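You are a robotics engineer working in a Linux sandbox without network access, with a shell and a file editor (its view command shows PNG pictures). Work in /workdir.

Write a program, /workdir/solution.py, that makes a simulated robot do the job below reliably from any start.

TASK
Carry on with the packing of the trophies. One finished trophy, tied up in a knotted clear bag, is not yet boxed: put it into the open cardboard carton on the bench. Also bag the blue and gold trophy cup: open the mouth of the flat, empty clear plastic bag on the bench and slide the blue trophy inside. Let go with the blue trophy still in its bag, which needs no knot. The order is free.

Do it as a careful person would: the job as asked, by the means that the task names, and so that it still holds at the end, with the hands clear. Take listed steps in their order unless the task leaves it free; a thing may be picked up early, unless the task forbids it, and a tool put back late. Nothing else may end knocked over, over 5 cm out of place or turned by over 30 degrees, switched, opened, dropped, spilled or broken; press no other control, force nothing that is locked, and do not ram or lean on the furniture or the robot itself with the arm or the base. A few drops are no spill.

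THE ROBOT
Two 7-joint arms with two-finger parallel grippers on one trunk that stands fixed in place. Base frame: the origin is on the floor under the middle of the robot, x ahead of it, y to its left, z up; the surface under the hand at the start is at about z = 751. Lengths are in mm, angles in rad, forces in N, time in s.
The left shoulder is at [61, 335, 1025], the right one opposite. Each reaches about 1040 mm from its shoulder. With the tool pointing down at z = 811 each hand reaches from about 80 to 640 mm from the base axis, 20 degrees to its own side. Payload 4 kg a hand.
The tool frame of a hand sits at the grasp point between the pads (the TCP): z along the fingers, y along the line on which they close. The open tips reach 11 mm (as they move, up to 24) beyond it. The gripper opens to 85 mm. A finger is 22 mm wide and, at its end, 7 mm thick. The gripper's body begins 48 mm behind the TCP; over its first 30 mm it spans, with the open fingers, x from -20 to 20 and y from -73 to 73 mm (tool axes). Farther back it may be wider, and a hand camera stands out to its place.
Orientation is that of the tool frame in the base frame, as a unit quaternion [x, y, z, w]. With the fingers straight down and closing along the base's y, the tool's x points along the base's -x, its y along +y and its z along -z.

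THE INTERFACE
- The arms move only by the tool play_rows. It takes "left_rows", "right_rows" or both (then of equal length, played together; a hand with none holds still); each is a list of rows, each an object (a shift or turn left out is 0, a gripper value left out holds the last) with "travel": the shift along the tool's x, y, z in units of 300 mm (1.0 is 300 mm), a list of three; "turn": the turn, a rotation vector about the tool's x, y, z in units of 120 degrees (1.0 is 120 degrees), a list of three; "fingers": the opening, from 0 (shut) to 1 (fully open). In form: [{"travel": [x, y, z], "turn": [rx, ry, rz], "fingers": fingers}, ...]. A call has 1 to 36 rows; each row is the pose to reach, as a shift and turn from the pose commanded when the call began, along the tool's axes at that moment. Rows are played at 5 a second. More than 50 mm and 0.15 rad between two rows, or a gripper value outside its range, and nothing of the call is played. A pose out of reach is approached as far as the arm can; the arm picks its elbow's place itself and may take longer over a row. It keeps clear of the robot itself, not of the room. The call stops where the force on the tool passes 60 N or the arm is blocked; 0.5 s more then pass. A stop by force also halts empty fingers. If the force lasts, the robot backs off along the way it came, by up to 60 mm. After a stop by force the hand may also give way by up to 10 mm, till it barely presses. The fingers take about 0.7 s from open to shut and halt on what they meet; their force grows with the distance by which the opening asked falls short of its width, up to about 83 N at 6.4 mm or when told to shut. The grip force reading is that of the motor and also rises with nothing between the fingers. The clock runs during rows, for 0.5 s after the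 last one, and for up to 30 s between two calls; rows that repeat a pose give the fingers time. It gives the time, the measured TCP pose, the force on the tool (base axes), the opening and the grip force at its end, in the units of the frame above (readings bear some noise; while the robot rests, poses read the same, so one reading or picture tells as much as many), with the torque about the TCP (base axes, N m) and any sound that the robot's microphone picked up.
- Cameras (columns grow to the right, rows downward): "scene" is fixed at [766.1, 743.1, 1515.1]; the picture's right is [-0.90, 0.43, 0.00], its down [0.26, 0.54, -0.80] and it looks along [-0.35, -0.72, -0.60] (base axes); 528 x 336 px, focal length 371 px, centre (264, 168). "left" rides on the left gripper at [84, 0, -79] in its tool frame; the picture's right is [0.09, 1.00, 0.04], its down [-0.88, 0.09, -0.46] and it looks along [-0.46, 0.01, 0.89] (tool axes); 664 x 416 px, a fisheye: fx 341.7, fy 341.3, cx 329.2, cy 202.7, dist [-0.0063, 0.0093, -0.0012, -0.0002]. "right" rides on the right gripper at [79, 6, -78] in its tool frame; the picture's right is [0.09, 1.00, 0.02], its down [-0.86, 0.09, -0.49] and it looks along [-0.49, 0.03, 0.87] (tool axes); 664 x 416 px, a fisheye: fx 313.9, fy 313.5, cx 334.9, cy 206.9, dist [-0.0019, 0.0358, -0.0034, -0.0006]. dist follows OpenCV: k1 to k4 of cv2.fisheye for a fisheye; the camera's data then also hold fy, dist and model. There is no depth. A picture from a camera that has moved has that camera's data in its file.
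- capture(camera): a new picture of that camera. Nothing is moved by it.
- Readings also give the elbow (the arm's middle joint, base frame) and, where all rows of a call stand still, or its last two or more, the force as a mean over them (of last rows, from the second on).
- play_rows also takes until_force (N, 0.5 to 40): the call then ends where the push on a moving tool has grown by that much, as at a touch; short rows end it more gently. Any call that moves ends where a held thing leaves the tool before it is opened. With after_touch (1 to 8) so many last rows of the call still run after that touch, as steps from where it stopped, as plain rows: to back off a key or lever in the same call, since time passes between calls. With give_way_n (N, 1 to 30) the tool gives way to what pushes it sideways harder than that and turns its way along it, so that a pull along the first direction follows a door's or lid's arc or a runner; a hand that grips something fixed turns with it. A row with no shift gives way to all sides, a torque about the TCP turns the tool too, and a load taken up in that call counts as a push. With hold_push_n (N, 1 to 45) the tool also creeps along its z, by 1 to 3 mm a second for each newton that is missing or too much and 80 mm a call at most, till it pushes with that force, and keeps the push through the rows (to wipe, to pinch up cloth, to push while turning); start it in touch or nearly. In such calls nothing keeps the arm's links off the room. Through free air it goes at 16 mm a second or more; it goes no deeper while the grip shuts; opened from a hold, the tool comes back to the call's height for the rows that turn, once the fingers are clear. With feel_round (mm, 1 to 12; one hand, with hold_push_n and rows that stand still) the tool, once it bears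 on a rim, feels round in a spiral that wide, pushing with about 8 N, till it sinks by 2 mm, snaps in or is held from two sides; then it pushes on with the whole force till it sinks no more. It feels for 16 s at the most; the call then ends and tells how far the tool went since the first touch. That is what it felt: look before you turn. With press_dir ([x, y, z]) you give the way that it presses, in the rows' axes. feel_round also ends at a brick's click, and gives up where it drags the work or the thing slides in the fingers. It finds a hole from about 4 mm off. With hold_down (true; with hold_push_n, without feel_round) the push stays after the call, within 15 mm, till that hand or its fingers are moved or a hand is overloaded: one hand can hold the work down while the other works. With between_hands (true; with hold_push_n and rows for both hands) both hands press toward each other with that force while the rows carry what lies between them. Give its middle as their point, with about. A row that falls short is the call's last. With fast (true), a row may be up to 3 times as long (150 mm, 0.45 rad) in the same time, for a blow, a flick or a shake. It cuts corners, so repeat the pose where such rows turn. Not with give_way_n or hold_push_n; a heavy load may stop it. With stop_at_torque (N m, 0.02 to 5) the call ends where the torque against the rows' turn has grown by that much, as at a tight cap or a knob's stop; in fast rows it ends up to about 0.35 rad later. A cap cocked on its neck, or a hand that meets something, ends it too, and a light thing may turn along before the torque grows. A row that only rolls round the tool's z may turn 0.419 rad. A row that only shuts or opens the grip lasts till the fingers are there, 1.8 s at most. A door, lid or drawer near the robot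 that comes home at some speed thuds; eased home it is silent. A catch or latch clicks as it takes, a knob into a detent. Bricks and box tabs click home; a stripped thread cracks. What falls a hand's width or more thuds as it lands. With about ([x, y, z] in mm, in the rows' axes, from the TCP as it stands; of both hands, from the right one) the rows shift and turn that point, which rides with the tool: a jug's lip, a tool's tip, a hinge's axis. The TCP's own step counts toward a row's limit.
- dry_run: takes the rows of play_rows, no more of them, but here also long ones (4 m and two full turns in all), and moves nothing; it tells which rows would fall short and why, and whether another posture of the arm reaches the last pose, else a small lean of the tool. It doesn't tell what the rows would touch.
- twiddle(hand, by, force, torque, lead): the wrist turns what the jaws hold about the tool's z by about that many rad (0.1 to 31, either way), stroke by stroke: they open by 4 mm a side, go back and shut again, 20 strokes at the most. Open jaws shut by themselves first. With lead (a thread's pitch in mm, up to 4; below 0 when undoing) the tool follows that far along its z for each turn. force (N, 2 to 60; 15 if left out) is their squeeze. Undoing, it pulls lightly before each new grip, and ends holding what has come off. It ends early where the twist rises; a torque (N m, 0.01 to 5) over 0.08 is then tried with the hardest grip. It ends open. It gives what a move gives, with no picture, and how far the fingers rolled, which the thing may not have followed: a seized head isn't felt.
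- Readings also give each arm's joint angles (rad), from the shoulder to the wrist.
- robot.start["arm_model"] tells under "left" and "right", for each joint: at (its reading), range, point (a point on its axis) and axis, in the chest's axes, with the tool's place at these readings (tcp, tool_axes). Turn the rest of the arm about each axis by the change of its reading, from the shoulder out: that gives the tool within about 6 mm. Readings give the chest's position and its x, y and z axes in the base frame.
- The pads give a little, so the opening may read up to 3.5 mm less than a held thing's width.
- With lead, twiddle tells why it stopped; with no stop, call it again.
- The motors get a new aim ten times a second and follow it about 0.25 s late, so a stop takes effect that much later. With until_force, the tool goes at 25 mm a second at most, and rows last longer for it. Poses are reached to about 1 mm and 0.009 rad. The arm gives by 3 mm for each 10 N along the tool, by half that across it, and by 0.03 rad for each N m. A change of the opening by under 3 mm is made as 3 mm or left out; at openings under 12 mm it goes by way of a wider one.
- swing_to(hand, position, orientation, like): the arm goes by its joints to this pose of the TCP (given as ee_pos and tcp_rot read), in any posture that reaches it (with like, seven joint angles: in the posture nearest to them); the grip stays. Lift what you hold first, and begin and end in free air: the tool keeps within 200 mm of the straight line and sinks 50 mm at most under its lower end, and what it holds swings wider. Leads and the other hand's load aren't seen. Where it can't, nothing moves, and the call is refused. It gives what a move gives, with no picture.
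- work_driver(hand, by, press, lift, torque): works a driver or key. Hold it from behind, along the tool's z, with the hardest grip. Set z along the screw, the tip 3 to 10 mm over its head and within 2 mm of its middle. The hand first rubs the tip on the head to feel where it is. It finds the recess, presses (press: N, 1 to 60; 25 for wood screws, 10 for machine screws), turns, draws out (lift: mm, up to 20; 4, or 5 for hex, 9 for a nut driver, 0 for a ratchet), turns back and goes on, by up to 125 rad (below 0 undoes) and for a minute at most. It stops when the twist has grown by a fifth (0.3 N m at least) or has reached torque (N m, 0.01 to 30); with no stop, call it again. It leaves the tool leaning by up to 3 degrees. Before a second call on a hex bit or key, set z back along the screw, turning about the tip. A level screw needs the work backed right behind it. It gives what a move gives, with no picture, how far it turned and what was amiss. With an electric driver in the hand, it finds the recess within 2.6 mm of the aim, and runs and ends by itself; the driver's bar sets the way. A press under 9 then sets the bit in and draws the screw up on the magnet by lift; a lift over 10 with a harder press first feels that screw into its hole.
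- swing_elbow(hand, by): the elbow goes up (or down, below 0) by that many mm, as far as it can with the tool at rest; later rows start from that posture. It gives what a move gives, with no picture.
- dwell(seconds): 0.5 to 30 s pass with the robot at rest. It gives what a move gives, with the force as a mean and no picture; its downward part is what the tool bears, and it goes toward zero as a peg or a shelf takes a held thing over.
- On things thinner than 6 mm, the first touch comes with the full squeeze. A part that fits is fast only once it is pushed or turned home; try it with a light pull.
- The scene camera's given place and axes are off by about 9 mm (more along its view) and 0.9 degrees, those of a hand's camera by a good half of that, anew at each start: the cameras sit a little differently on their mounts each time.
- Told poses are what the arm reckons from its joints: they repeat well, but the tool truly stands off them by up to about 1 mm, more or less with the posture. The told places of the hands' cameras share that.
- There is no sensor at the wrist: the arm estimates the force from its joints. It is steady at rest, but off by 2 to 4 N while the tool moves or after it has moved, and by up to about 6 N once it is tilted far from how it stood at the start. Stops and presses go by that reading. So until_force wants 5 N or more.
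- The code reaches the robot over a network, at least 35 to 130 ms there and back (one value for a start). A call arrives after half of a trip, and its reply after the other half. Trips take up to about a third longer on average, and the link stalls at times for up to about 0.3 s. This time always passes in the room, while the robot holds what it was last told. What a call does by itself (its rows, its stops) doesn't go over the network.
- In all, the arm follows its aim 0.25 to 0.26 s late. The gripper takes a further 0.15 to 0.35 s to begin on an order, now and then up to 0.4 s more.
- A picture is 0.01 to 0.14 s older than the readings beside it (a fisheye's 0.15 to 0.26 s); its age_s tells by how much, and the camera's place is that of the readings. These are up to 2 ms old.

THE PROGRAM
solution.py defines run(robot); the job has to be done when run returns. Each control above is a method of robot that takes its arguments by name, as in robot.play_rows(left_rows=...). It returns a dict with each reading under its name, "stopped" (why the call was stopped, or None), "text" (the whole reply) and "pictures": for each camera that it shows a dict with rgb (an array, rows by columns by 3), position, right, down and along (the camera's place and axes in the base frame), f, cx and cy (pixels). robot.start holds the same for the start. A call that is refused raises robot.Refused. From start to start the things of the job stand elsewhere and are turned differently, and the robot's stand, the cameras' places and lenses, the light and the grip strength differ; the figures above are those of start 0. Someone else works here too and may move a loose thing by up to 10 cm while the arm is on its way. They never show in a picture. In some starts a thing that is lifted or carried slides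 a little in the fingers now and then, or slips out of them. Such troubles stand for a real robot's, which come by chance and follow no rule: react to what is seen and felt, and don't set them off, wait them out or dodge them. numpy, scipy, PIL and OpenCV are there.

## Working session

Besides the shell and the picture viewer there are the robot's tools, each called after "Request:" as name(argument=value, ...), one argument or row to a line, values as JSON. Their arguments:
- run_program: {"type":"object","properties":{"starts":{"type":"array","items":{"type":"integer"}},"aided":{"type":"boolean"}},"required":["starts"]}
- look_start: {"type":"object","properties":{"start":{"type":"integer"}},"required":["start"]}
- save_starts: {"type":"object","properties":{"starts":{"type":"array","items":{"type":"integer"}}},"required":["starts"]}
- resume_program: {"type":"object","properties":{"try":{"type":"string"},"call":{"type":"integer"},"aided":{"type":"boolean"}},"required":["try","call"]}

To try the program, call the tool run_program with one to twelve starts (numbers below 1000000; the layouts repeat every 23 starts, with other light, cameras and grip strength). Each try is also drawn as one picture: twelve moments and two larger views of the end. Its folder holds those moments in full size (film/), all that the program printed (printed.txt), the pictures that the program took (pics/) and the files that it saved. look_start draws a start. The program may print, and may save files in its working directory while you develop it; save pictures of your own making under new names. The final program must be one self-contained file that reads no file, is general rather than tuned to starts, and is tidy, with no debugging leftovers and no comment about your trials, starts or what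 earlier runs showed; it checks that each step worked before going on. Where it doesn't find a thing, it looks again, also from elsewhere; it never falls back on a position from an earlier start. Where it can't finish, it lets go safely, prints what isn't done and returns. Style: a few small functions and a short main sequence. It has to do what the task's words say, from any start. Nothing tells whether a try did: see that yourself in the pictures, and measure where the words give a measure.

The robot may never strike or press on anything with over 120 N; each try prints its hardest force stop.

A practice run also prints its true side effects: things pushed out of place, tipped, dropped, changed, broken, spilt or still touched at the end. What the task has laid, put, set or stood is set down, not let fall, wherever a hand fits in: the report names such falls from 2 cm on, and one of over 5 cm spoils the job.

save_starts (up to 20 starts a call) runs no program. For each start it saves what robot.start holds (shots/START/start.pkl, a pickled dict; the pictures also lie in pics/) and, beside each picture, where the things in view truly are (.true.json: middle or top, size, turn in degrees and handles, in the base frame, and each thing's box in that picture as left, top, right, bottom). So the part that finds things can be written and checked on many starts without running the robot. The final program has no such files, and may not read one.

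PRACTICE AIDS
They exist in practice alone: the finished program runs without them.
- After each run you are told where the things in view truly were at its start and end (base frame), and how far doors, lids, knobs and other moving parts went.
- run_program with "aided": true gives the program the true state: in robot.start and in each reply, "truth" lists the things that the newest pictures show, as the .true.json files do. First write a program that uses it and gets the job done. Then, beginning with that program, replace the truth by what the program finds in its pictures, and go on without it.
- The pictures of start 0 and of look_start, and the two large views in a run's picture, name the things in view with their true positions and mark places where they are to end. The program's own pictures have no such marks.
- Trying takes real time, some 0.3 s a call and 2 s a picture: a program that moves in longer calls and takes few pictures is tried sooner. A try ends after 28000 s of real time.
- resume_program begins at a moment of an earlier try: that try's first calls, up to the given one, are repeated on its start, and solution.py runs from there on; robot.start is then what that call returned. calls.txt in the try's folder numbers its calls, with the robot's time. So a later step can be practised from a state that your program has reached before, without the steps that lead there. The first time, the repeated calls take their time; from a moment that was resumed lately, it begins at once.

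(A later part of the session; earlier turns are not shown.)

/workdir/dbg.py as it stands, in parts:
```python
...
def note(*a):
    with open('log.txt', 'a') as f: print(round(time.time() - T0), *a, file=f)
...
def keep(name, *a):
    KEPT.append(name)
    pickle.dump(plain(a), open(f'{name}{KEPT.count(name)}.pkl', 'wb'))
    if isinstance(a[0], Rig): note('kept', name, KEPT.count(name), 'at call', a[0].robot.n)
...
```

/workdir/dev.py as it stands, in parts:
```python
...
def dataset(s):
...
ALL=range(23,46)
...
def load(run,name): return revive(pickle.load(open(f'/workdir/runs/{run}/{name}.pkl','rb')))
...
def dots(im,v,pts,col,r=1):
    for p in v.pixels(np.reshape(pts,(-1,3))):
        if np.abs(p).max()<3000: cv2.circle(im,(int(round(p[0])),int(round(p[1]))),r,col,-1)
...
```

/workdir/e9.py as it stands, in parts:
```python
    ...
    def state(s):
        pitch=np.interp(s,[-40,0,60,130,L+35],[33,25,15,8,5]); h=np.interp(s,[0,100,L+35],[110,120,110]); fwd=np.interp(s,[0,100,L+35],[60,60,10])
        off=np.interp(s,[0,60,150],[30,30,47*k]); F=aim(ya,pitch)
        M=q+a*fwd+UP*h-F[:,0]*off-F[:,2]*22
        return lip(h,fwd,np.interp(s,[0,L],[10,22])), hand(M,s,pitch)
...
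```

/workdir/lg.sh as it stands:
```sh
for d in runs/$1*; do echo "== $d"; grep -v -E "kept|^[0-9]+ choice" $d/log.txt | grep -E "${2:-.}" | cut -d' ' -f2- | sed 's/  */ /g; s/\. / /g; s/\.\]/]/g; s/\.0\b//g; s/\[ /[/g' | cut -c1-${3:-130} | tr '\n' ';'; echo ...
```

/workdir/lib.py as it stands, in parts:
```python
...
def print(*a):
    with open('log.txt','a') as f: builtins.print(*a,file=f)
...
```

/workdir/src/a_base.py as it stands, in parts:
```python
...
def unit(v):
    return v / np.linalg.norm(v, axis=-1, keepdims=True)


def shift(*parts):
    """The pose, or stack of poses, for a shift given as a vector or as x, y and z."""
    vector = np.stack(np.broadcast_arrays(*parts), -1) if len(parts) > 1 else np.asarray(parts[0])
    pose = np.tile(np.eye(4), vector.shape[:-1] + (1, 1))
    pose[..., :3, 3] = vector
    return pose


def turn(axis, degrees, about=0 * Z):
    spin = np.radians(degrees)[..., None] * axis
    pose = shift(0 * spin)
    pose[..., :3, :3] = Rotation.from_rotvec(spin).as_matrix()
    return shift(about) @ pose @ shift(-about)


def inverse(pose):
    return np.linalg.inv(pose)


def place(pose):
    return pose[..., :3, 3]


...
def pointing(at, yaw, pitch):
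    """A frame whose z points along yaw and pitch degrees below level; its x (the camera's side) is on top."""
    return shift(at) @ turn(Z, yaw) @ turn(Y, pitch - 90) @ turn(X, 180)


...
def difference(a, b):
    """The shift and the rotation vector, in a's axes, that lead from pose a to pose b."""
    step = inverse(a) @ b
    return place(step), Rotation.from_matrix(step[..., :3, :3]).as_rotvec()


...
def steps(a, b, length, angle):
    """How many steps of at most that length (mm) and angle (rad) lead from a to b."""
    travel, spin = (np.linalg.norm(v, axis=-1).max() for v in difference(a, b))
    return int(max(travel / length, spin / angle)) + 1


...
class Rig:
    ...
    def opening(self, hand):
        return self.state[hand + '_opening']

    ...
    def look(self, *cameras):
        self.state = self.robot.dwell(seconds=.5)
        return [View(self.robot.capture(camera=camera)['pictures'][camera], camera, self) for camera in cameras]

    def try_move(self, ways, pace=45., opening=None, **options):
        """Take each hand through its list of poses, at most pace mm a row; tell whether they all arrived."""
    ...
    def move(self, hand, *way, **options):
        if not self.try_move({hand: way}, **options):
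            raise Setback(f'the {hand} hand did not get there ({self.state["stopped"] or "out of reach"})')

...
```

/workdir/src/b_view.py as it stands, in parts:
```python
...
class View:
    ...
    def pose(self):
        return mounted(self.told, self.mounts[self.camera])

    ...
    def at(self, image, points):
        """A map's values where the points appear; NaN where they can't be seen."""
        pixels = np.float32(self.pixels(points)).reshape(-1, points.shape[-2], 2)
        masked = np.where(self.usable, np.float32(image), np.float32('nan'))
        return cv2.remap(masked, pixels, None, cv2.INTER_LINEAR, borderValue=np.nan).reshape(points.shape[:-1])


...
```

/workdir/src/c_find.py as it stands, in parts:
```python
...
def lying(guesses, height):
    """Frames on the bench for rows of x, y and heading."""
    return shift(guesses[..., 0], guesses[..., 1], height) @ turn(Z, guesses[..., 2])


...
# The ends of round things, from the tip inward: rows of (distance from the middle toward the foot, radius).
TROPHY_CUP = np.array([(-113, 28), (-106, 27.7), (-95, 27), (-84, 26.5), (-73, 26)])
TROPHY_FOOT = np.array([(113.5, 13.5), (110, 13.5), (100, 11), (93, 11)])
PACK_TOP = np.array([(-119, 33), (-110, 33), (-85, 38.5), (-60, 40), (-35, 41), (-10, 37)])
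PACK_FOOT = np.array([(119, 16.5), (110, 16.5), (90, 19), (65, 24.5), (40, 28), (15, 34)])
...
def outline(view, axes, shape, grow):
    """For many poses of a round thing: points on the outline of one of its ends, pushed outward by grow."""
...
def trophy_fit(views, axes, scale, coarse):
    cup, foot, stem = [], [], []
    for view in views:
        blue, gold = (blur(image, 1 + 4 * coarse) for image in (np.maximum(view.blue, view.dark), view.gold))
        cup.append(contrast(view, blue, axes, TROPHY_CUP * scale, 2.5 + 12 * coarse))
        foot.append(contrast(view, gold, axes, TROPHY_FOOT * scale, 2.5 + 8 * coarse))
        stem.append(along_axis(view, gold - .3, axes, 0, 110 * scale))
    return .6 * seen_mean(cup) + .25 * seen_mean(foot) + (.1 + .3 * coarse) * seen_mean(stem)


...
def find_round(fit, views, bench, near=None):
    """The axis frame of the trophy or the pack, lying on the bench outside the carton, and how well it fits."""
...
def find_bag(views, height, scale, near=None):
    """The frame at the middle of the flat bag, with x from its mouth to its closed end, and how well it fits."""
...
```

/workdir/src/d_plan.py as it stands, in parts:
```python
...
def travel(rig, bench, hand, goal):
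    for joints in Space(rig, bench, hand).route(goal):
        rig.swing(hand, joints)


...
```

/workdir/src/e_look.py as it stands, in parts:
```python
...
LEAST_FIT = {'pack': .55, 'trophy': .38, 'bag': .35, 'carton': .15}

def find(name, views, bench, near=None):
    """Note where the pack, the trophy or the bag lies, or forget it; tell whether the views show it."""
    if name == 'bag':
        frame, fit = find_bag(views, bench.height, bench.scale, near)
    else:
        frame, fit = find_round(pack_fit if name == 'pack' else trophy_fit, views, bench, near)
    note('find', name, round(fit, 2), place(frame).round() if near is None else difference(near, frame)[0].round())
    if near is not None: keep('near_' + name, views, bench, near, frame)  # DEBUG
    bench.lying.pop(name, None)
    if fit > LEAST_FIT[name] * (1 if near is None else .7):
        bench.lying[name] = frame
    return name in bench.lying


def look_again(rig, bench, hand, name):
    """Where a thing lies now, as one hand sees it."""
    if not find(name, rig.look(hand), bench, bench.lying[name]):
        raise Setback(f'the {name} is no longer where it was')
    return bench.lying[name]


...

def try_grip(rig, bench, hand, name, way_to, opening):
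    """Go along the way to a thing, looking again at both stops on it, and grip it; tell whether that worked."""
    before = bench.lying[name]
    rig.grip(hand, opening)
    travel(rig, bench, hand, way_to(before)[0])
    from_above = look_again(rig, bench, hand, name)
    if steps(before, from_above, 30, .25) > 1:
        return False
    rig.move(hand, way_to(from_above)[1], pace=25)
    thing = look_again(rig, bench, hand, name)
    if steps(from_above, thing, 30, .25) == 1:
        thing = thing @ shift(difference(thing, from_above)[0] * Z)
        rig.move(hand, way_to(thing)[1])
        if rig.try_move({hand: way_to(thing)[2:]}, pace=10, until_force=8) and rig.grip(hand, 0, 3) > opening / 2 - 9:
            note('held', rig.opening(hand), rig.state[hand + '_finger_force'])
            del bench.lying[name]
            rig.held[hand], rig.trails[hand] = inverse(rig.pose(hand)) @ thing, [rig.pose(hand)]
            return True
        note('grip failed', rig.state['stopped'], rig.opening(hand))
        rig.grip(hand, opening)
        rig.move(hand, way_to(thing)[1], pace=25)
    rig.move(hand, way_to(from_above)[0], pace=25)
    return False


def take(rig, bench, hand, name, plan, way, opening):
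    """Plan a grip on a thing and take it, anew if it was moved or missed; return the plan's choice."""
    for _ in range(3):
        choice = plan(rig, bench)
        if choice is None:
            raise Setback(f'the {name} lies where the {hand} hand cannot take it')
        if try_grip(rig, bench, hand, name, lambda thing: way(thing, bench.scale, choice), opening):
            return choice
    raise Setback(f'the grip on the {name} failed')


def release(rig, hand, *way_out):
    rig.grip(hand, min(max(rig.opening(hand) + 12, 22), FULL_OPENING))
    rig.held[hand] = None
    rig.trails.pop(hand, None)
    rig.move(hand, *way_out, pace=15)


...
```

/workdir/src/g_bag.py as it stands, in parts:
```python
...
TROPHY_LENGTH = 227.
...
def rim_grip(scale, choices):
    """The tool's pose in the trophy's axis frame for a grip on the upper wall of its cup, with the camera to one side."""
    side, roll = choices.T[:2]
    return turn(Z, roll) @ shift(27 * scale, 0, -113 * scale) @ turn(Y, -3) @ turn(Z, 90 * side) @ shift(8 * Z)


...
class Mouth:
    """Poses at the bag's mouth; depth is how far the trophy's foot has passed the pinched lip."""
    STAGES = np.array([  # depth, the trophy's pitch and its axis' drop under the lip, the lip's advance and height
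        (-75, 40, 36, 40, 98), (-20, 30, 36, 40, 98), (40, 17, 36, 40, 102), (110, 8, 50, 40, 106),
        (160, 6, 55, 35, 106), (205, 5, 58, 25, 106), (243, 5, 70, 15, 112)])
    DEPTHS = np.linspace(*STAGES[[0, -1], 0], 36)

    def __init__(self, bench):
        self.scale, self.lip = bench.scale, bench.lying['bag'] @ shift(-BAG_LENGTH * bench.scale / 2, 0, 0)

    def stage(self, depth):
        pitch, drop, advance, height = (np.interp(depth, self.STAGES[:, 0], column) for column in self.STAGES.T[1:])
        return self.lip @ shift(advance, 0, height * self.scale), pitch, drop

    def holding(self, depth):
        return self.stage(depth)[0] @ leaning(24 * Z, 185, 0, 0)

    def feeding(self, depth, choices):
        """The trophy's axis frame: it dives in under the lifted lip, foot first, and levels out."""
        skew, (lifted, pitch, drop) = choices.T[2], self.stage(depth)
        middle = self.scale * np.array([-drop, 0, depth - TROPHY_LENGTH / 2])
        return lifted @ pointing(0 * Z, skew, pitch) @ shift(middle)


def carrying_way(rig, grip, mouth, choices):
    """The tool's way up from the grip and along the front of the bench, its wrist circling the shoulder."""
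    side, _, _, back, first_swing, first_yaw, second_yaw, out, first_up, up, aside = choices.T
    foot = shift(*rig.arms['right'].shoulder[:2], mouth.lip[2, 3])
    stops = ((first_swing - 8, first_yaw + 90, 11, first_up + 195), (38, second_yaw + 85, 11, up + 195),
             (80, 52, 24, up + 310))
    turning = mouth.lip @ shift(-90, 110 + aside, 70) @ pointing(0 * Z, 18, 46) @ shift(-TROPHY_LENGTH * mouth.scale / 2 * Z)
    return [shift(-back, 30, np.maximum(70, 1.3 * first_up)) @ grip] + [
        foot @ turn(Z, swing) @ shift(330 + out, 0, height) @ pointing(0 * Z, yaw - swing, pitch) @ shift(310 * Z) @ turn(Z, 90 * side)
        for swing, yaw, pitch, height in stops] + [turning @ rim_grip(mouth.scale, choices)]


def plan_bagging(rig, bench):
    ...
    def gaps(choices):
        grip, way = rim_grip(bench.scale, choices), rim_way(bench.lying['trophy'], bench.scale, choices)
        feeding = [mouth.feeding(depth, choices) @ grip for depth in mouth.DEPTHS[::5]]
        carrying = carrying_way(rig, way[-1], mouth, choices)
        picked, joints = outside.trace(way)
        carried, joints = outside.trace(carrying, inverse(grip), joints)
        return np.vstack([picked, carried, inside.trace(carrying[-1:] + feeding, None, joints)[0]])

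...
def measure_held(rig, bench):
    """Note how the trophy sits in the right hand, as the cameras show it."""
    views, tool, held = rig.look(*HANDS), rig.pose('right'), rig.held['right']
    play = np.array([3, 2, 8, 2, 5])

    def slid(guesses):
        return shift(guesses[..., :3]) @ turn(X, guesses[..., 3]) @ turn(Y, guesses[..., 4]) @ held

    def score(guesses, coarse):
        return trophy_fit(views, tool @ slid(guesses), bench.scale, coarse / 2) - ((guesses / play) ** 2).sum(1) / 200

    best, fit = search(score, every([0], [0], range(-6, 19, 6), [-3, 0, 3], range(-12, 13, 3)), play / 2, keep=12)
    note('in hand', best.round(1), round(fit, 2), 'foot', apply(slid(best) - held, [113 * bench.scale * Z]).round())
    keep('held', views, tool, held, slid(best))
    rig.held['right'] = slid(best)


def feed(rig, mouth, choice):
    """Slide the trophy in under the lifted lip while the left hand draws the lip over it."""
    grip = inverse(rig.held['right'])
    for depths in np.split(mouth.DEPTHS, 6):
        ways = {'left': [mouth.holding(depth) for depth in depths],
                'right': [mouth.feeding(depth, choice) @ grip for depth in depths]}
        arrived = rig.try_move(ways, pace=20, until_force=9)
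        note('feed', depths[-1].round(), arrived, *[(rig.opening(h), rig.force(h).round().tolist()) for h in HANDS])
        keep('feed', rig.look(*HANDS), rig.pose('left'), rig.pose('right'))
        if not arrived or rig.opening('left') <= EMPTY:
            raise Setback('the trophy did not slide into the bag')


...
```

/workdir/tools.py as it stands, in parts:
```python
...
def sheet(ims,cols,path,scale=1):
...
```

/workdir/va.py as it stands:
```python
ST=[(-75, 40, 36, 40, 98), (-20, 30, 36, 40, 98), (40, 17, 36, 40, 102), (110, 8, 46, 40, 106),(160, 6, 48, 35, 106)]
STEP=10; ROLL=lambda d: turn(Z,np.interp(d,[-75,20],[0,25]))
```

```bash
cd /workdir && cat dev.py fv.py t27.py t26.py t18.py exp.py; ls runs | tail -30; ls runs/048*
```

```text
import glob,pickle,time,sys,os
for f in sorted(glob.glob('/workdir/src/*.py')): exec(compile(open(f).read(),f,'exec'))
from tools import sheet, truth as truth_of
np.set_printoptions(precision=2,suppress=True,linewidth=200)
class Rb: pass
def dataset(s):
    start,raw,state=pickle.load(open(sorted(glob.glob(f'/workdir/runs/02[12]_start{s}/data.pkl'))[-1],'rb'))
    r=Rb(); r.start=start; rig=Rig(r); views=[]
    for p in raw:
        if p['tool'] is not None:
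            h=p['camera']; rig.state={h+'_ee_pos':p['tool'][:3,3],h+'_tcp_rot':Rotation.from_matrix(p['tool'][:3,:3]).as_quat(),h+'_opening':p['opening']}
        views.append(View(p,p['camera'],rig))
    rig.state=state
    T=truth_of(s) if s<43 else start['truth']; g=lambda n:[t for t in T if t['name']==n]
    car=g('packing carton')[0]
    tr=dict(zt=car['foot_top_z'][0],k=car['size'][0]/293,carton=(*car['centre'][:2],car['yaw']),pack=np.array(g('knotted trophy pack')[0]['centre']),trophy=np.array(min(g('trophy cup'),key=lambda t:np.hypot(t['centre'][0]-400,t['centre'][1]+200))['centre']),bag=np.array(g('clear plastic bag')[0]['corners']))
    if os.path.exists(f'/workdir/v/cal{s}.pkl'): m,tr['zv']=pickle.load(open(f'/workdir/v/cal{s}.pkl','rb')); rig.mounts.update(m)
    return rig,views,tr
ALL=range(23,46)
def note(*a): pass
def revive(x):
    if isinstance(x,tuple) and x and x[0]=='View':
        d=x[1]; r=Rb(); r.mounts=d['mounts']
        v=View(dict(position=d['told'][:3,3],right=d['told'][:3,0],down=d['told'][:3,1],along=d['told'][:3,2],f=1,cx=0,cy=0,rgb=d['rgb']),'scene',r); vars(v).update(d); return v
    if isinstance(x,tuple) and x and x[0]=='Rig':
        g=Rig.__new__(Rig); vars(g).update(x[1]); g.arms={}
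        for h,a in x[1]['arms'].items(): g.arms[h]=Arm.__new__(Arm); vars(g.arms[h]).update(a)
        return g
    if isinstance(x,tuple) and x and x[0]=='Mouth':
        m=Mouth.__new__(Mouth); vars(m).update(x[1]); return m
    if isinstance(x,list): return [revive(y) for y in x]
    return x
def load(run,name): return revive(pickle.load(open(f'/workdir/runs/{run}/{name}.pkl','rb')))
def keep(*a): pass
def dots(im,v,pts,col,r=1):
    for p in v.pixels(np.reshape(pts,(-1,3))):
        if np.abs(p).max()<3000: cv2.circle(im,(int(round(p[0])),int(round(p[1]))),r,col,-1)
def ring(ax,z,r,n=32): a=np.linspace(0,2*np.pi,n,endpoint=False); return apply(ax,np.c_[r*np.cos(a),r*np.sin(a),z+0*a])
import json
from PIL import Image
def pic(f):
    d=json.load(open(f[:-4]+'.json')); d['rgb']=np.array(Image.open(f).convert('RGB')); r=Rb(); r.mounts={'scene':np.zeros(6)}; return View(d,'scene',r)
from dev import *
# fv.py run cams(l/r/lr) scale [slice]
ims=[];sc=float(sys.argv[3]); rows=[]
for d in sorted(glob.glob('runs/'+sys.argv[1]+'*')):
    fs=sorted(glob.glob(d+'/mouth*.pkl'),key=lambda f:(len(f),f))[-1:]+sorted(glob.glob(d+'/feed*.pkl'),key=lambda f:(len(f),f))
    if len(sys.argv)>4: fs=eval('fs['+sys.argv[4]+']')
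    for cam in sys.argv[2]:
        row=[]
        for f in fs:
            vs=[v for v in load(d[5:],os.path.basename(f)[:-4])[0] if v.camera[0]==cam]
            im=vs[0].rgb[30:350,150:510].copy() if vs else np.zeros((320,360,3),np.uint8)
            cv2.putText(im,d.split('start')[1]+' '+os.path.basename(f)[:-4],(5,24),0,.8,(255,0,0),2); row.append(im)
        rows.append(row)
n=max(map(len,rows))
sheet([r[i] if i<len(r) else np.zeros((320,360,3),np.uint8) for r in rows for i in range(n)],(n*(int(1500/(360*sc))//n) or int(1500/(360*sc))),'v/s.png',sc)
from dev import *
ims=[]
for d in sys.argv[1:]:
    A=load(d,'near_trophy1'); Bq=load(d,'near_trophy2'); B=A[1]; near=A[2]; k=B.scale
    for vs in (A[0],Bq[0],A[0]+Bq[0]):
        f,fit=find_round(trophy_fit,vs,B,near); print(round(fit,2),'rim,foot',(apply(inverse(near)@f,[-113*k*Z,113*k*Z])-[-113*k*Z,113*k*Z])[:,1:].round().astype(int).tolist(),end=' ')
        if len(vs)==1:
            v=vs[0]; im=v.rgb.copy(); im[...,2]=np.maximum(im[...,2],120*np.maximum(v.blue,v.dark)*v.usable)
            for H,col in ((near,(255,0,0)),(f,(0,255,0))):
                for sh in (TROPHY_CUP,TROPHY_FOOT): dots(im,v,outline(v,H[None],sh*k,0),col,1)
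            c=v.pixels(apply(near,[-60*Z]))[0]; ims.append(cv2.getRectSubPix(im,(240,240),tuple(map(float,c))))
    print()
sheet(ims,6,'v/s.png',1)
from dev import *
ims=[]
for d,k in (('043_start24',1.137),('044_start37',1.13)):
    views,tool,held,best=load(d,'held1'); v2,L,tool2=load(d,'feed1')
    for v,T in ((views[0],tool),(v2[0],tool2),(v2[1],tool2)):
        im=v.rgb.copy()
        for H,col in ((held,(255,0,0)),(best,(0,255,0))):
            for sh in (TROPHY_CUP,TROPHY_FOOT): dots(im,v,outline(v,(T@H)[None],sh*k,0),col,2)
        ims.append(im[:300,90:570] if v.camera=='left' else im[100:400,184:])
sheet(ims,3,'v/s.png',1)
from t15 import *
import dev
OB=['mast','colR','colL','shelf']+['carton']*8
def why(sp,j,held):
    tool,b=arm_balls(sp.arm,j,sp.opening); b=b[0]; out=[(6*((b[:,2]-b[:,3]).min()-sp.bench.height),'bench',(b[:,2]-b[:,3]).argmin())]
    if held is not None: b=np.vstack([b,round_balls(tool@held,sp.bench.scale)[0]])
    S=np.vstack([sp.balls,[0,0,0,0]]); d=cdist(b[:,:3],S[:,:3])-S[:,3]-b[:,3:]; i,k=np.unravel_index(d.argmin(),d.shape); out.append((d.min(),f'ball{k}',i))
    for n,(T,h) in zip(OB,sp.boxes):
        d=np.linalg.norm(np.maximum(np.abs(apply(T,b[:,:3]))-h,0),axis=1)-b[:,3]; out.append((d.min(),n,d.argmin()))
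    o=min(out); lim=np.flatnonzero((np.abs(j[0]-sp.arm.limits)<.01).any(0))
    return f'{o[0]:.0f}:{o[1]}/{o[2]}'+(f' lim{lim+1}' if len(lim) else '')
LOG=[]; _room=Space.room
def room(sp,j,held=None):
    if len(j)==1: LOG.append((sp,j,held))
    return _room(sp,j,held)
Space.room=room
def nt(t,c,g): print(c.astype(int),int(g.min()),g.argmin(),len(g),why(*LOG[g.argmin()-len(g)]) if g.min()<25 else '',end=' ')
dev.note=nt
for s in [int(a) for a in sys.argv[1:]] or ALL:
    rig,B=setup(s); B.lying=dict(bag=B.bag,trophy=B.trophy); B.bag_home=B.bag; t0=time.time(); m=Mouth(B)
    if os.environ.get('REL'): B.lying['trophy']=axis_frame(B.bag@shift(-283*B.scale,eval(os.environ['REL'])[0],0)@turn(Z,eval(os.environ['REL'])[1]),B.scale)
    L=rig.arms['left']; q,sh=L.upright(np.array([m.lip@leaning(24*Z,185,0,0),m.lip@leaning([20,0,130],185,0,0)]+[m.holding(d) for d in m.DEPTHS]))
    print(s,round(B.scale,2),place(m.lip)[:2].round().astype(int),int(heading(m.lip[:,0])),int(sh.max()),end=' ')
    c=plan_bagging(rig,B)
    if c is not None:
        g=rim_grip(B.scale,c); G=[]
        for d in m.DEPTHS:
            a=posed(m.holding(d),hand_balls(0)); T=m.feeding(d,c); b=posed(T@g,hand_balls(6)); D=cdist(a[:,:3],b[:,:3])-a[:,3:]-b[:,3]
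            b=round_balls(T,B.scale); a=a[[3,7,8,14,15,16]]
            G.append((round(D.min()),int(d),*map(int,np.unravel_index(D.argmin(),D.shape)),round((cdist(a[:,:3],b[:,:3])-a[:,3:]-b[:,3]).min())))
        print('hands',min(G)[:4],min(g[4] for g in G),end='')
    print()
    if os.environ.get('J'):
        for sp,j,h in LOG[-45:][::2]: print(j[0].round(1))

def true_bench(rig):
    T=rig.state['truth']; g=lambda n:[t for t in T if t['name']==n][0]
    car=g('packing carton'); h=car['foot_top_z'][0]; k=car['size'][0]/293
    B=SimpleNamespace(height=h,scale=k,carton=shift(*car['centre'][:2],h)@turn(Z,car['yaw']),lying={})
    B.work=B.lying['bag']=true_mouth(rig,h)@shift(BAG_LENGTH*k/2,0,0); return B
def true_mouth(rig,h,T=None):
    C=np.array([t for t in (T or rig.state['truth']) if t['name']=='clear plastic bag'][0]['corners']); m=(C[1]+C[2])/2
    return shift(m[0],m[1],h)@turn(Z,heading(C[0]+C[3]-C[1]-C[2]))

def prelude(robot):
    rig=Rig(robot); B=true_bench(rig); k=B.scale; M=true_mouth(rig,B.height)
    rig.try_move({h:[leaning([360,220*s,1170+B.height-750],180,0,0)] for h,s in zip(HANDS,(1,-1))},opening=85.)
    for h in HANDS: rig.untwist(h)
    park(rig,B,'left'); travel(rig,B,'right',M@pointing([-95,-35,65],10,15))
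    rig.try_move({'right':[M@pointing([-125,-45,42],14,8)]})
    travel(rig,B,'left',M@leaning([70,0,170],185,0,0))
    return rig,B,k,M

CARTONS={23: [704, -302], 24: [770, -505], 25: [749, -303], 26: [713, -434], 27: [931, -489], 28: [691, -401], 29: [859, -574], 30: [579, -646], 31: [744, -274], 32: [686, -466], 33: [850, -436], 34: [738, -484], 35: [789, -457], 36: [751, -451], 37: [903, -524], 38: [817, -635], 39: [717, -594], 40: [712, -567], 41: [626, -322], 42: [703, -475], 43: [787, -498], 44: [797, -477], 45: [724, -341]}
def layout(robot):
    c=[t for t in robot.start['truth'] if t['name']=='packing carton'][0]['centre']
    return min(CARTONS,key=lambda s:np.hypot(*np.subtract(CARTONS[s],c[:2])))
034_start34
034_start35
034_start36
034_start40
034_start43
035_start69
035_start73
035_start76
035_start81
036_start69
037_start29
037_start35
038_start23
038_start24
038_start35
038_start37
039_start24
040_start24
041_start25
041_start29
041_start35
041_start43
042_start23
042_start35
043_start24
044_start37
045_start24
046_start24
047_start24
048_start24
calls.txt
feed1.pkl
feed2.pkl
feed3.pkl
feed4.pkl
film
film.png
pics
printed.txt
solution.py
```

```bash
cd /workdir && python fv.py 048 lr 1
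```

```text
(no output)
```

View /workdir/v/s.png

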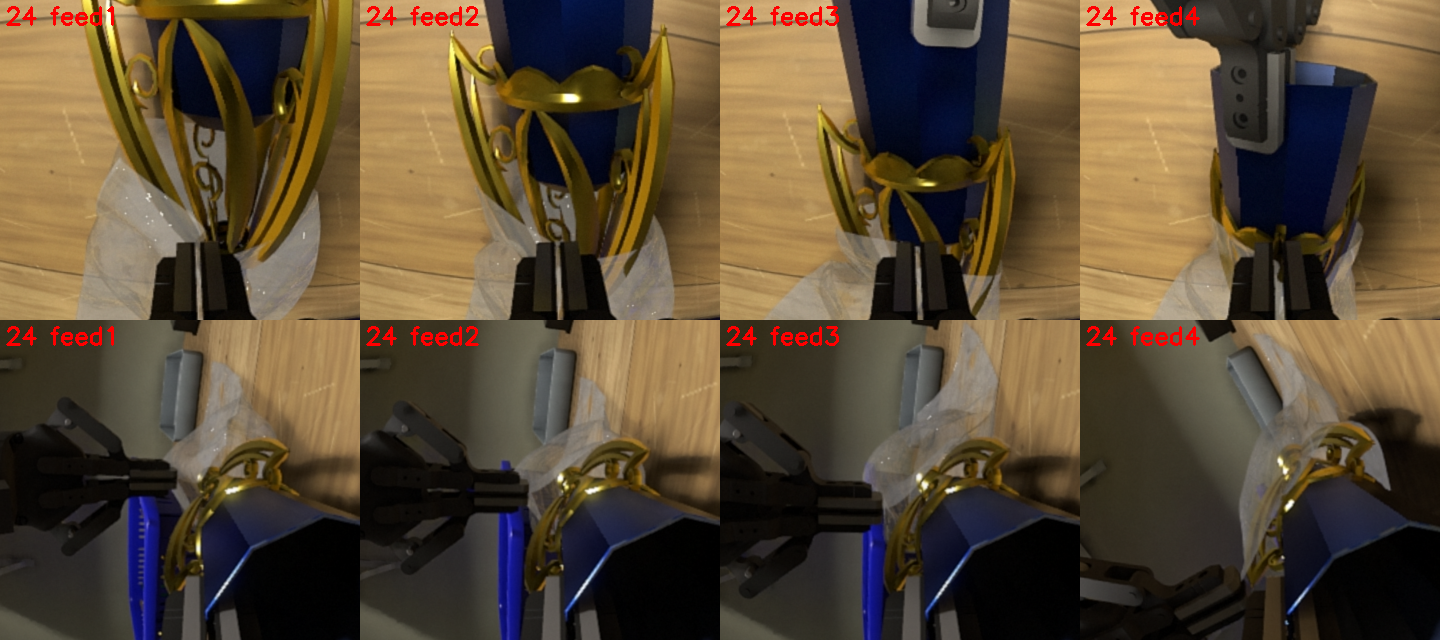

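```bash
cd /workdir && nproc && sed -i 's/np.maximum(view.blue, view.dark), view.gold/view.blue, view.gold/' src/c_find.py && cat t15.py && cat > t28.py <<'E'
from dev import *
import dev
from multiprocessing import Pool
# half-width of blue silhouette as a function of axial position, from the survey views
def one(s):
    rig,views,tr=dataset(s)
    B=SimpleNamespace(height=tr['zv'],scale=tr['k'],carton=shift(*tr['carton'][:2],tr['zv'])@turn(Z,tr['carton'][2]),lying={})
    L=[v for v in views[3:] if v.camera=='left']; R=[v for v in views[3:] if v.camera=='right']
    vs=[L[0],L[2],R[0]]
    f,fit=find_round(trophy_fit,vs,B); k=B.scale; out=[]
    for v in vs:
        al=f[:3,2]; row=[]
        for z in (-105,-95,-85,-75):
            m=place(f)+z*k*al; side=unit(np.cross(al,m-place(v.pose))); t=np.arange(-45,45.1,.5)
            p=v.at(v.blue,m+t[:,None]*side*k)
            row.append(np.nan if np.isnan(p).any() or not (p>.5).any() else np.ptp(t[p>.5])/2)
        out.append(row)
    return s,fit,difference(f,shift(tr['trophy']))[0],np.array(out)
if __name__=='__main__':
    R=Pool(4).map(one,list(ALL))
    print(np.array([r[2] for r in R]).mean(0),np.array([r[2] for r in R]).std(0))
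    A=np.concatenate([r[3] for r in R]); print(np.nanpercentile(A,[25,50,75,90],axis=0))
E
python t28.py
```

```text
2
from dev import *
Bs=pickle.load(open('v/bench.pkl','rb'))
def setq(rig,h,q,o=0):
    T=rig.arms[h].forward(q[None])[0][0]; rig.state=dict(rig.state); rig.state.update({h+'_joint angles':q,h+'_ee_pos':place(T),h+'_tcp_rot':Rotation.from_matrix(T[:3,:3]).as_quat(),h+'_opening':o})
def setup(s):
    start,raw,state=pickle.load(open(sorted(glob.glob(f'/workdir/runs/02[12]_start{s}/data.pkl'))[-1],'rb'))
    r=Rb(); r.start=start; rig=Rig(r); B=Bs[s]; B.work=B.bag
    setq(rig,'left',rig.arms['left'].upright(leaning([330,600,B.height+330],220,0,0)[None])[0][0])
    setq(rig,'right',rig.arms['right'].upright(leaning([360,-220,B.height+360],180,0,0)[None])[0][0])
    return rig,B
if __name__=='__main__':
  for s in ALL:
    rig,B=setup(s); t0=time.time()
    for rel in (0,1):
        if rel: B.pack=axis_frame(B.bag@shift(-285*B.scale,20,0)@turn(Z,-90),B.scale)
        c,g=plan_boxing(rig,B); grip,way=boxing_way(rig,B,c[None]); 
        print(s,rel,c.round(),round(g,1),Space(rig,B,'right',70).trace(way,inverse(grip))[:,0].round(),round(time.time()-t0,1),flush=True)
        if g>10: break
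[ 5.69  1.01 -0.24] [0.95 0.54 0.65]
[[26.75 25.94 24.25 11.25]
 [27.75 26.75 25.75 25.25]
 [28.25 27.25 26.5  25.75]
 [28.5  27.75 27.   26.15]]
```

```bash
cd /workdir && bash lg.sh 038 "trophy|held|hand" 100; bash lg.sh 043 . 100; bash lg.sh 044 . 100; bash lg.sh 034 "find pack" 50;  bash lg.sh 035 "find pack" 50
```

```text
== runs/038_start23
find trophy 0.62 [397 -218 778];
== runs/038_start24
find trophy 0.61 [404 -204 895];find trophy 0.63 [-1 4 -6];find trophy 0.33 [-1 13 -11];held 4.5 50.7;SETBACK the right hand did not get there (out of reach) 173.5;
== runs/038_start35
find trophy 0.59 [395 -156 767];find trophy 0.54 [-1 2 -6];find trophy 0.41 [-1 9 -11];held 4.8 69.3;SETBACK the right hand did not get there (out of reach) 178.1;
== runs/038_start37
find trophy 0.59 [361 -211 884];find trophy 0.59 [-1 3 -7];find trophy 0.39 [-1 8 -6];held 6.4 31.7;SETBACK the right hand did not get there (out of reach) 177.6;
== runs/043_start24
in hand [-0.8 0.8 0.4 3.5 -4.6] 0.18 foot [[-21 -14 0]];feed -30 True (1.5, [-1, 0, 1]) (4, [2, 2, -1]);feed 25 True (1.5, [-0, -0, 1]) (4, [3, 3, 1]);feed 79 True (1.5, [-2, 0, 1]) (4, [0, 3, -0]);feed 134 True (1.5, [0, 1, -1]) (4, [1, 3, 1]);STOP call 21 play_rows row 6 (left hand): the held thing left the tool; the commanded p [-1, 0.9, -0;feed 188 False (0.5, [-1, 1, -1]) (4, [2, 4, -2]);SETBACK the trophy did not slide into the bag 202.1;
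== runs/044_start37
in hand [4.9 1.3 18.9 -0.7 -3 ] 0.26 foot [[-8 4 18]];feed -30 True (1.7, [-1, -2, 1]) (3.1, [3, 0, -0]);feed 25 True (1.7, [0, -1, 1]) (3.1, [3, -0, -0]);feed 79 True (1.7, [0, -2, 1]) (3.1, [2, -0, -0]);feed 134 True (1.7, [1, -2, 0]) (3.1, [2, -1, 0]);STOP call 21 play_rows row 6 (left hand): the held thing left the tool; the commanded p [1.2, -0.8, ;feed 188 False (0, [1, -1, 1]) (3.1, [4, 0, 1]);SETBACK the trophy did not slide into the bag 206.2;
== runs/034_start23

== runs/034_start24

== runs/034_start25

== runs/034_start26

== runs/034_start29

== runs/034_start31

== runs/034_start32

== runs/034_start34

== runs/034_start35

== runs/034_start36

== runs/034_start40

== runs/034_start43

== runs/035_start69
find pack 0.88 [359 286 778];find pack 1 [0 -4 5];find pack 0.87 [1 2 7];
== runs/035_start73
find pack 0.76 [550 420 862];find pack 0.91 [0 -7 4];find pack 0.43 [-13 12 -124];find pack 0.56 [-15 0 -140];find pack 0.54 [16 13 155];find pack 0.6 [-18 -7 -171];find pack 0.45 [18 -13 167];find pack 0.62 [-17 -9 -159];find pack 0.56 [17 -3 160];find pack 0.57 [-16 4 -152];find pack 0.48 [16 19 155];
== runs/035_start76
find pack 0.81 [336 306 884];find pack 0.91 [2 -2 17];find pack 0.79 [-1 -2 -13];
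== runs/035_start81
find pack 0.83 [314 326 766];find pack 0.99 [2 -4 14];find pack 0.88 [-1 -1 -7];
```

```bash
cd /workdir && cat > t29.py <<'E'
from dev import *
def widths(v,f,k,zs=(-108,-100,-90,-80,-72)):
    al=f[:3,2]; row=[]; m_=np.float32((v.blueness+v.greenness>.38))
    for z in zs:
        m=place(f)+z*k*al; side=unit(np.cross(al,m-place(v.pose))); t=np.arange(-48,48.1,.25)
        p=v.at(m_,m+t[:,None]*side*k); on=t[np.nan_to_num(p)>.5]
        D=np.linalg.norm(np.cross(al,m-place(v.pose)))/k
        on=D*np.sin(np.arctan(on/D))
        row.append((round(on.min(),1),round(on.max(),1)) if len(on) else None)
    return ' '.join(f'{a:.0f}..{b:.0f}={(b-a)/2:.1f}' for a,b in filter(None,row)),round(D)
for d in ('038_start24','038_start35','038_start37'):
    A=load(d,'near_trophy1'); Bq=load(d,'near_trophy2'); B=A[1]; near=A[2]; k=B.scale
    for v in (A[0][0],Bq[0][0]): print(d,widths(v,near,k))
c=np.array([1,6,0,-5,-3,0,3,-15,-5,63,14.])
for n in (3,4):
    vs,L,R=load('048_start24',f'feed{n}'); print(widths(vs[0],R@inverse(rim_grip(1.137,c)),1.137))
E
python t29.py
```

```text
038_start24 ('-37..29=32.9 -34..29=31.6 -30..28=29.1 -29..28=28.4 -29..27=27.9', 116)
038_start24 ('-36..30=32.5 -36..31=33.1 -37..31=33.8 -39..30=34.5 -37..30=33.6', 77)
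038_start35 ('-37..25=31.0 -33..29=31.0 -30..28=28.9 -29..27=28.0 -28..26=27.3', 135)
038_start35 ('-36..35=35.9 -38..39=38.7 -38..42=40.0 -37..42=39.7 -37..34=35.5', 87)
038_start37 ('-35..26=30.8 -32..29=30.4 -30..28=29.1 -29..28=28.4 -28..27=27.7', 129)
038_start37 ('-36..29=32.6 -37..30=33.4 -36..31=33.3 -36..31=33.4 -36..36=36.0', 90)
('-18..31=24.3 -34..31=32.2 -31..32=31.4 -29..32=30.4 -28..32=29.8', 125)
('-26..21=23.5 -30..35=32.3 -30..34=31.6 -29..33=31.1 -28..32=30.1', 129)
```

```bash
cd /workdir && python - <<'E'
import re
p='src/c_find.py'; s=open(p).read()
s=s.replace("[(-113, 28), (-106, 27.7), (-95, 27), (-84, 26.5), (-73, 26)]","[(-113, 30), (-106, 29.4), (-95, 28.5), (-84, 27.6), (-73, 26.7)]"); open(p,'w').write(s)
p='src/g_bag.py'; s=open(p).read()
s=s.replace("shift(27 * scale, 0, -113 * scale) @ turn(Y, -3)","shift(28 * scale, 0, -113 * scale) @ turn(Y, -5)"); open(p,'w').write(s)
p='src/b_view.py'; s=open(p).read()
s=re.sub(r".*self\.dark.*\n","",s); open(p,'w').write(s)
E
cat > t30.py <<'E'
from dev import *
ims=[]
for f in sorted(glob.glob('runs/03[3-9]*/near_[pt]*[123].pkl')):
    d,n=f[5:-4].split('/'); vs,B,near,got=load(d,n); fit=pack_fit if 'pack' in n else trophy_fit; k=B.scale
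    fr,v=find_round(fit,vs,B,near)
    offs=np.array([r*np.array([np.cos(a),np.sin(a),0]) for r in (40,70,100) for a in np.arange(8)*np.pi/4])
    o=fit(vs,shift(offs)@near,k,.3)
    print(d,n[5:],'best %.2f'%v,difference(near,fr)[0].round(),'at expected',*[fit(vs,near[None],k,c).round(2) for c in (0,.3)],'displaced max %.2f med %.2f'%(o.max(),np.median(o)))
    if '73' in d:
        im=vs[0].rgb.copy()
        for H,col in ((near,(255,0,0)),(fr,(0,255,0))):
            for sh in (PACK_TOP,PACK_FOOT): dots(im,vs[0],outline(vs[0],H[None],sh*k,0),col,3)
        ims.append(im)
sheet(ims,3,'v/s.png',.6)
E
python t30.py
```

```text
035_start69 pack1 best 1.00 [ 0. -4.  5.] at expected [0.99] [1.] displaced max 0.58 med -0.33
035_start69 pack2 best 0.87 [1. 2. 7.] at expected [0.85] [0.86] displaced max 0.25 med -0.36
035_start73 pack1 best 0.91 [ 0. -7.  4.] at expected [0.82] [0.87] displaced max 0.36 med -0.31
035_start73 pack2 best 0.43 [ -13.   12. -124.] at expected [0.12] [0.14] displaced max 0.10 med -0.18
035_start73 pack3 best 0.56 [ -15.    0. -140.] at expected [-0.16] [-0.13] displaced max 0.09 med -0.24
035_start73 trophy1 best 0.40 [ 0. -2.  0.] at expected [0.24] [0.33] displaced max 0.15 med -0.05
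035_start73 trophy2 best 0.47 [ 1. -0.  9.] at expected [0.36] [0.49] displaced max 0.26 med -0.02
035_start76 pack1 best 0.91 [ 2. -2. 17.] at expected [0.86] [0.89] displaced max 0.25 med -0.29
035_start76 pack2 best 0.79 [ -1.  -2. -13.] at expected [0.39] [0.69] displaced max -0.00 med -0.28
035_start76 trophy1 best 0.81 [ 0. -1.  2.] at expected [0.6] [0.87] displaced max 0.26 med -0.03
035_start76 trophy2 best 0.31 [-0. -3. -0.] at expected [0.24] [0.35] displaced max 0.17 med -0.04
035_start76 trophy3 best 0.77 [3. 0. 1.] at expected [0.36] [0.72] displaced max 0.41 med -0.03
035_start81 pack1 best 0.99 [ 2. -4. 14.] at expected [0.92] [0.97] displaced max 0.32 med -0.36
035_start81 pack2 best 0.88 [-1. -1. -7.] at expected [0.86] [0.87] displaced max 0.16 med -0.35
035_start81 trophy1 best 0.49 [-0.  7. -0.] at expected [0.23] [0.36] displaced max 0.11 med -0.06
035_start81 trophy2 best 0.64 [ 0. -7.  0.] at expected [0.17] [0.22] displaced max 0.23 med -0.06
038_start24 trophy1 best 0.61 [-0.  3. -4.] at expected [0.31] [0.61] displaced max 0.27 med -0.01
038_start24 trophy2 best 0.43 [-1. 12. -8.] at expected [0.11] [0.2] displaced max 0.16 med -0.04
038_start35 trophy1 best 0.60 [-1.  2. -5.] at expected [0.41] [0.62] displaced max 0.24 med -0.05
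038_start35 trophy2 best 0.47 [-1. 11. -8.] at expected [0.13] [0.26] displaced max 0.17 med -0.06
038_start37 trophy1 best 0.65 [-0.  2. -4.] at expected [0.4] [0.72] displaced max 0.21 med -0.01
038_start37 trophy2 best 0.26 [ 0. -0.  0.] at expected [0.18] [0.29] displaced max 0.19 med -0.04
```

View /workdir/v/s.png

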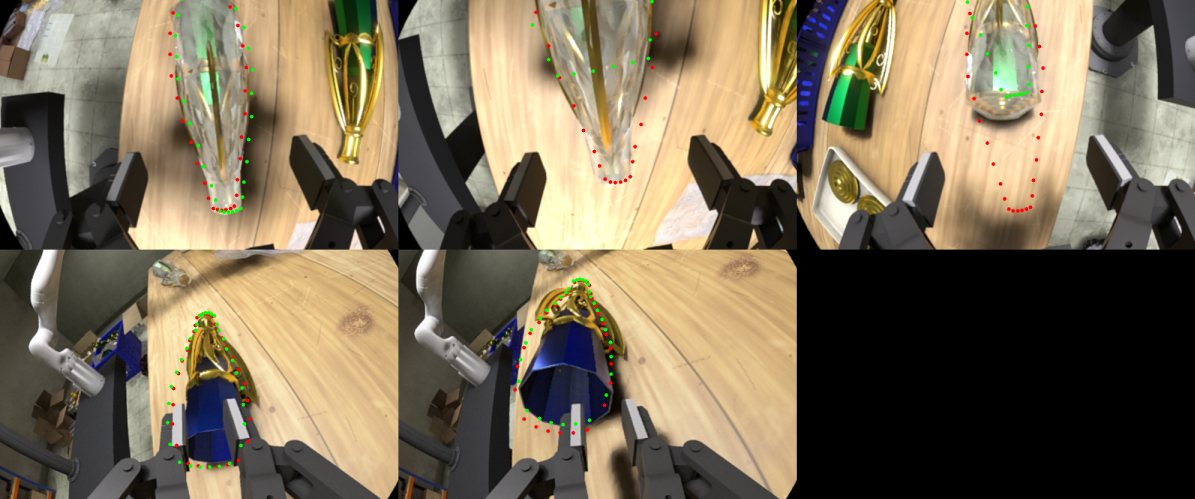

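```bash
cd /workdir && cat va.py vb.py && python - <<'E'
p='src/e_look.py'; s=open(p).read()
a=s.index("def find(name"); b=s.index("def look_again")
s=s[:a]+'''def locate(name, views, bench, near=None):
    if name == 'bag':
        return find_bag(views, bench.height, bench.scale, near)
    return find_round(pack_fit if name == 'pack' else trophy_fit, views, bench, near)


def find(name, views, bench, near=None):
    """Note where the pack, the trophy or the bag lies, or forget it; tell whether the views show it."""
    frame, fit = locate(name, views, bench, near)
    note('find', name, round(fit, 2), place(frame).round() if near is None else difference(near, frame)[0].round())
    if near is not None: keep('near_' + name, views, bench, near, frame)  # DEBUG
    bench.lying.pop(name, None)
    if fit > LEAST_FIT[name] * (1 if near is None else .7):
        bench.lying[name] = frame if near is None or steps(near, frame, 8, .06) > 1 else near
    return name in bench.lying


'''+s[b:]
a=s.index("def try_grip"); b=s.index("def take(")
s=s[:a]+'''def try_grip(rig, bench, hand, name, way_to, opening):
    """Go along the way to a thing, looking again at both stops on it, and grip it; tell whether that worked."""
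    before = bench.lying[name]
    rig.grip(hand, opening)
    travel(rig, bench, hand, way_to(before)[0])
    thing = look_again(rig, bench, hand, name)
    if steps(before, thing, 30, .25) > 1:
        return False
    above, close, grip = way_to(thing)
    rig.move(hand, close, pace=25)
    latest, fit = locate(name, rig.look(hand), bench, thing)
    note('close', name, round(fit, 2), difference(thing, latest)[0].round())
    if fit < LEAST_FIT[name] or steps(thing, latest, 30, .25) == 1:
        if rig.try_move({hand: [grip]}, pace=10, until_force=8) and rig.grip(hand, 0, 3) > opening / 2 - 10:
            note('held', rig.opening(hand), rig.state[hand + '_finger_force'])
            del bench.lying[name]
            rig.held[hand], rig.trails[hand] = inverse(rig.pose(hand)) @ thing, [rig.pose(hand)]
            return True
        note('grip failed', rig.state['stopped'], rig.opening(hand))
        rig.grip(hand, opening)
    rig.move(hand, close, above, pace=25)
    return False


'''+s[b:]
s=s.replace('''def release(rig, hand, *way_out):''','''def release(rig, hand, clear):''').replace('''    rig.move(hand, *way_out, pace=15)
''','''    if not rig.try_move({hand: [clear]}, pace=15):
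        rig.move(hand, clear, pace=15, until_force=10)
''')
open(p,'w').write(s)
p='src/g_bag.py'; s=open(p).read()
s=s.replace('''(110, 8, 50, 40, 106),
        (160, 6, 55, 35, 106), (205, 5, 58, 25, 106), (243, 5, 70, 15, 112)])
    DEPTHS = np.linspace(*STAGES[[0, -1], 0], 36)''','''(110, 8, 46, 40, 106),
        (160, 6, 48, 35, 106), (205, 5, 56, 25, 106), (243, 5, 70, 15, 112)])
    DEPTHS = np.r_[-75:60:9, 60:204:2, 207:244:9]''')
a=s.index('        """The trophy\'s axis frame: it dives'); b=s.index("def carrying_way")
s=s[:a]+'''        """The trophy's axis frame: it dives in foot first, levels out, and rocks so that the film slips over its ribs."""
        (side, _, skew), (lifted, pitch, drop) = choices.T[:3], self.stage(depth)
        rocking = np.interp(depth, [55, 70, 190, 205], [0, 1, 1, 0]) * (40 * np.sin(2 * np.pi * depth / 15) - 15)
        middle = self.scale * np.array([-drop, 0, depth - TROPHY_LENGTH / 2])
        return lifted @ pointing(0 * Z, skew, pitch) @ shift(middle) @ turn(Z, side * rocking)


'''+s[b:]
s=s.replace("for depth in mouth.DEPTHS[::5]]","for depth in (-75, -20, 40, 79, 86, 176, 184, 205, 243)]")
s=s.replace("play = np.array([3, 2, 8, 2, 5])","play = np.array([3, 1, 8, 1.2, 5])").replace("range(-6, 19, 6), [-3, 0, 3], range","range(-6, 19, 6), [0], range")
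s=s.replace("arrived = rig.try_move(ways, pace=20, until_force=9)","arrived = rig.try_move(ways, pace=35, until_force=12)")
open(p,'w').write(s)
E
time python t18.py 2>&1 | cut -c1-170
```

```text
ST=[(-75, 40, 36, 40, 98), (-20, 30, 36, 40, 98), (40, 17, 36, 40, 102), (110, 8, 46, 40, 106),(160, 6, 48, 35, 106)]
STEP=10; ROLL=lambda d: turn(Z,np.interp(d,[-75,20],[0,25]))
ST=[(-75, 40, 36, 40, 98), (-20, 30, 34, 40, 98), (40, 17, 30, 40, 102), (110, 8, 35, 40, 106),(160, 6, 37, 35, 106)]
STEP=10; ROLL=lambda d: turn(Z,np.interp(d,[-75,20],[0,-20]))
23 1.0 [500  37] -4 0 [  1 -15  -1  77   4  10   3  -4 -10  -9 -26] 30 0 57  hands (6, 243, 4, 2) 12
24 1.13 [543  95] 0 0 [ 1  1  0 -2  0  1  0  2  9  0 -4] 30 0 60  hands (3, 243, 4, 3) 18
25 1.13 [535  94] 1 0 [1 0 0 0 0 0 0 0 0 0 0] 30 0 61  hands (3, 243, 4, 3) 18
26 1.11 [535  61] -4 0 [ 1 -1  0 -2  0  1 -1  1 -2  1 -5] 30 0 61  hands (3, 243, 4, 3) 17
27 1.1 [665 165] -4 0 [   1    5    0    6   -2    1   -1   -8   -9   -1 -100] 30 0 57  hands (4, 243, 0, 3) 16
28 1.1 [518   1] -7 0 [ 1  0  0  4 -1  0  1 -4  0  0  1] 30 0 63  hands (3, 243, 4, 3) 17
29 1.11 [537 108] -1 0 [ 1  1  0  0 -2  0  1  0  2  0 -3] 30 0 59  hands (3, 243, 4, 3) 17
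30 1.13 [468  11] -2 0 [  1 -33  -8  61  -1  18  -1 -37 144 -41  46] 16 18 64 16:ball27/27 hands (19, 198, 4, 0) 21
31 1.13 [542  72] 1 0 [1 0 0 0 0 0 0 0 0 0 0] 30 0 61  hands (3, 243, 4, 3) 18
32 0.99 [494  64] -2 0 [ -1 -19   0  28  -4   1   4 -12  -5 -43 -46] 18 4 57 18:carton/23 hands (8, 243, 4, 6) 11
33 1.14 [549 128] 1 0 [  1   1   0  -3  -1  -1   0   1  -2  -2 -10] 30 0 59  hands (3, 243, 4, 3) 19
34 1.09 [494 105] 0 0 [  1  -1   0  -2   0   1  -1  -4 -13 -13  -4] 30 0 58  hands (3, 243, 4, 3) 16
35 0.98 [483 112] 5 0 [  1   0   0   2   0   0   2  -5  -1 -12  -3] 30 0 56  hands (2, 243, 4, 2) 10
36 0.99 [483  39] 0 0 [  1 -12  -3  11   4   4   6  -8   3 -14   1] 30 0 57  hands (4, 243, 4, 2) 12
37 1.13 [487  90] 1 0 [  1 -15  -5  -5 -11  -3  -9 -19 -43 -65   8] 29 24 60  hands (7, 243, 4, 3) 19
38 1.13 [522   1] -5 0 [ 1 -4 -1 11 -1  2  0 -3 -3  0  3] 30 0 63  hands (3, 243, 4, 3) 18
39 1.1 [535  16] -4 0 [1 0 0 0 0 0 0 0 0 0 0] 30 0 62  hands (3, 243, 4, 3) 16
40 0.99 [490  -9] -5 0 [  1  -7  -2   6   0   8   8 -10  -9 -21   4] 30 0 59  hands (3, 243, 4, 2) 12
41 0.99 [507 -37] -6 0 [ -1   0   0  43 -30  11  13 -12   8  25 -34] 13 15 62 17:carton/9 lim[4] hands (3, 243, 4, 6) 11
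42 1.13 [476  86] 0 0 [  1 -40  -4  20   1  -4   0 -23 -74 -69   2] 24 4 61 24:carton/27 hands (21, 184, 4, 0) 19
43 1.01 [477 100] 5 0 [  1 -10  -2  13  -1   1   8  -8  -1  -5  -3] 30 0 57  hands (5, 243, 4, 2) 12
44 1.14 [526  72] 0 0 [  1 -10   0  14  -4   3  -3  -8  -7  -7  -8] 30 0 59  hands (5, 243, 4, 3) 19
45 0.98 [520  33] -5 0 [ 1  1  0 -2 -2  1  1  0  0  0  2] 30 0 59  hands (3, 243, 4, 2) 10
real	3m38.037s
user	3m35.779s
sys	0m2.355s
```

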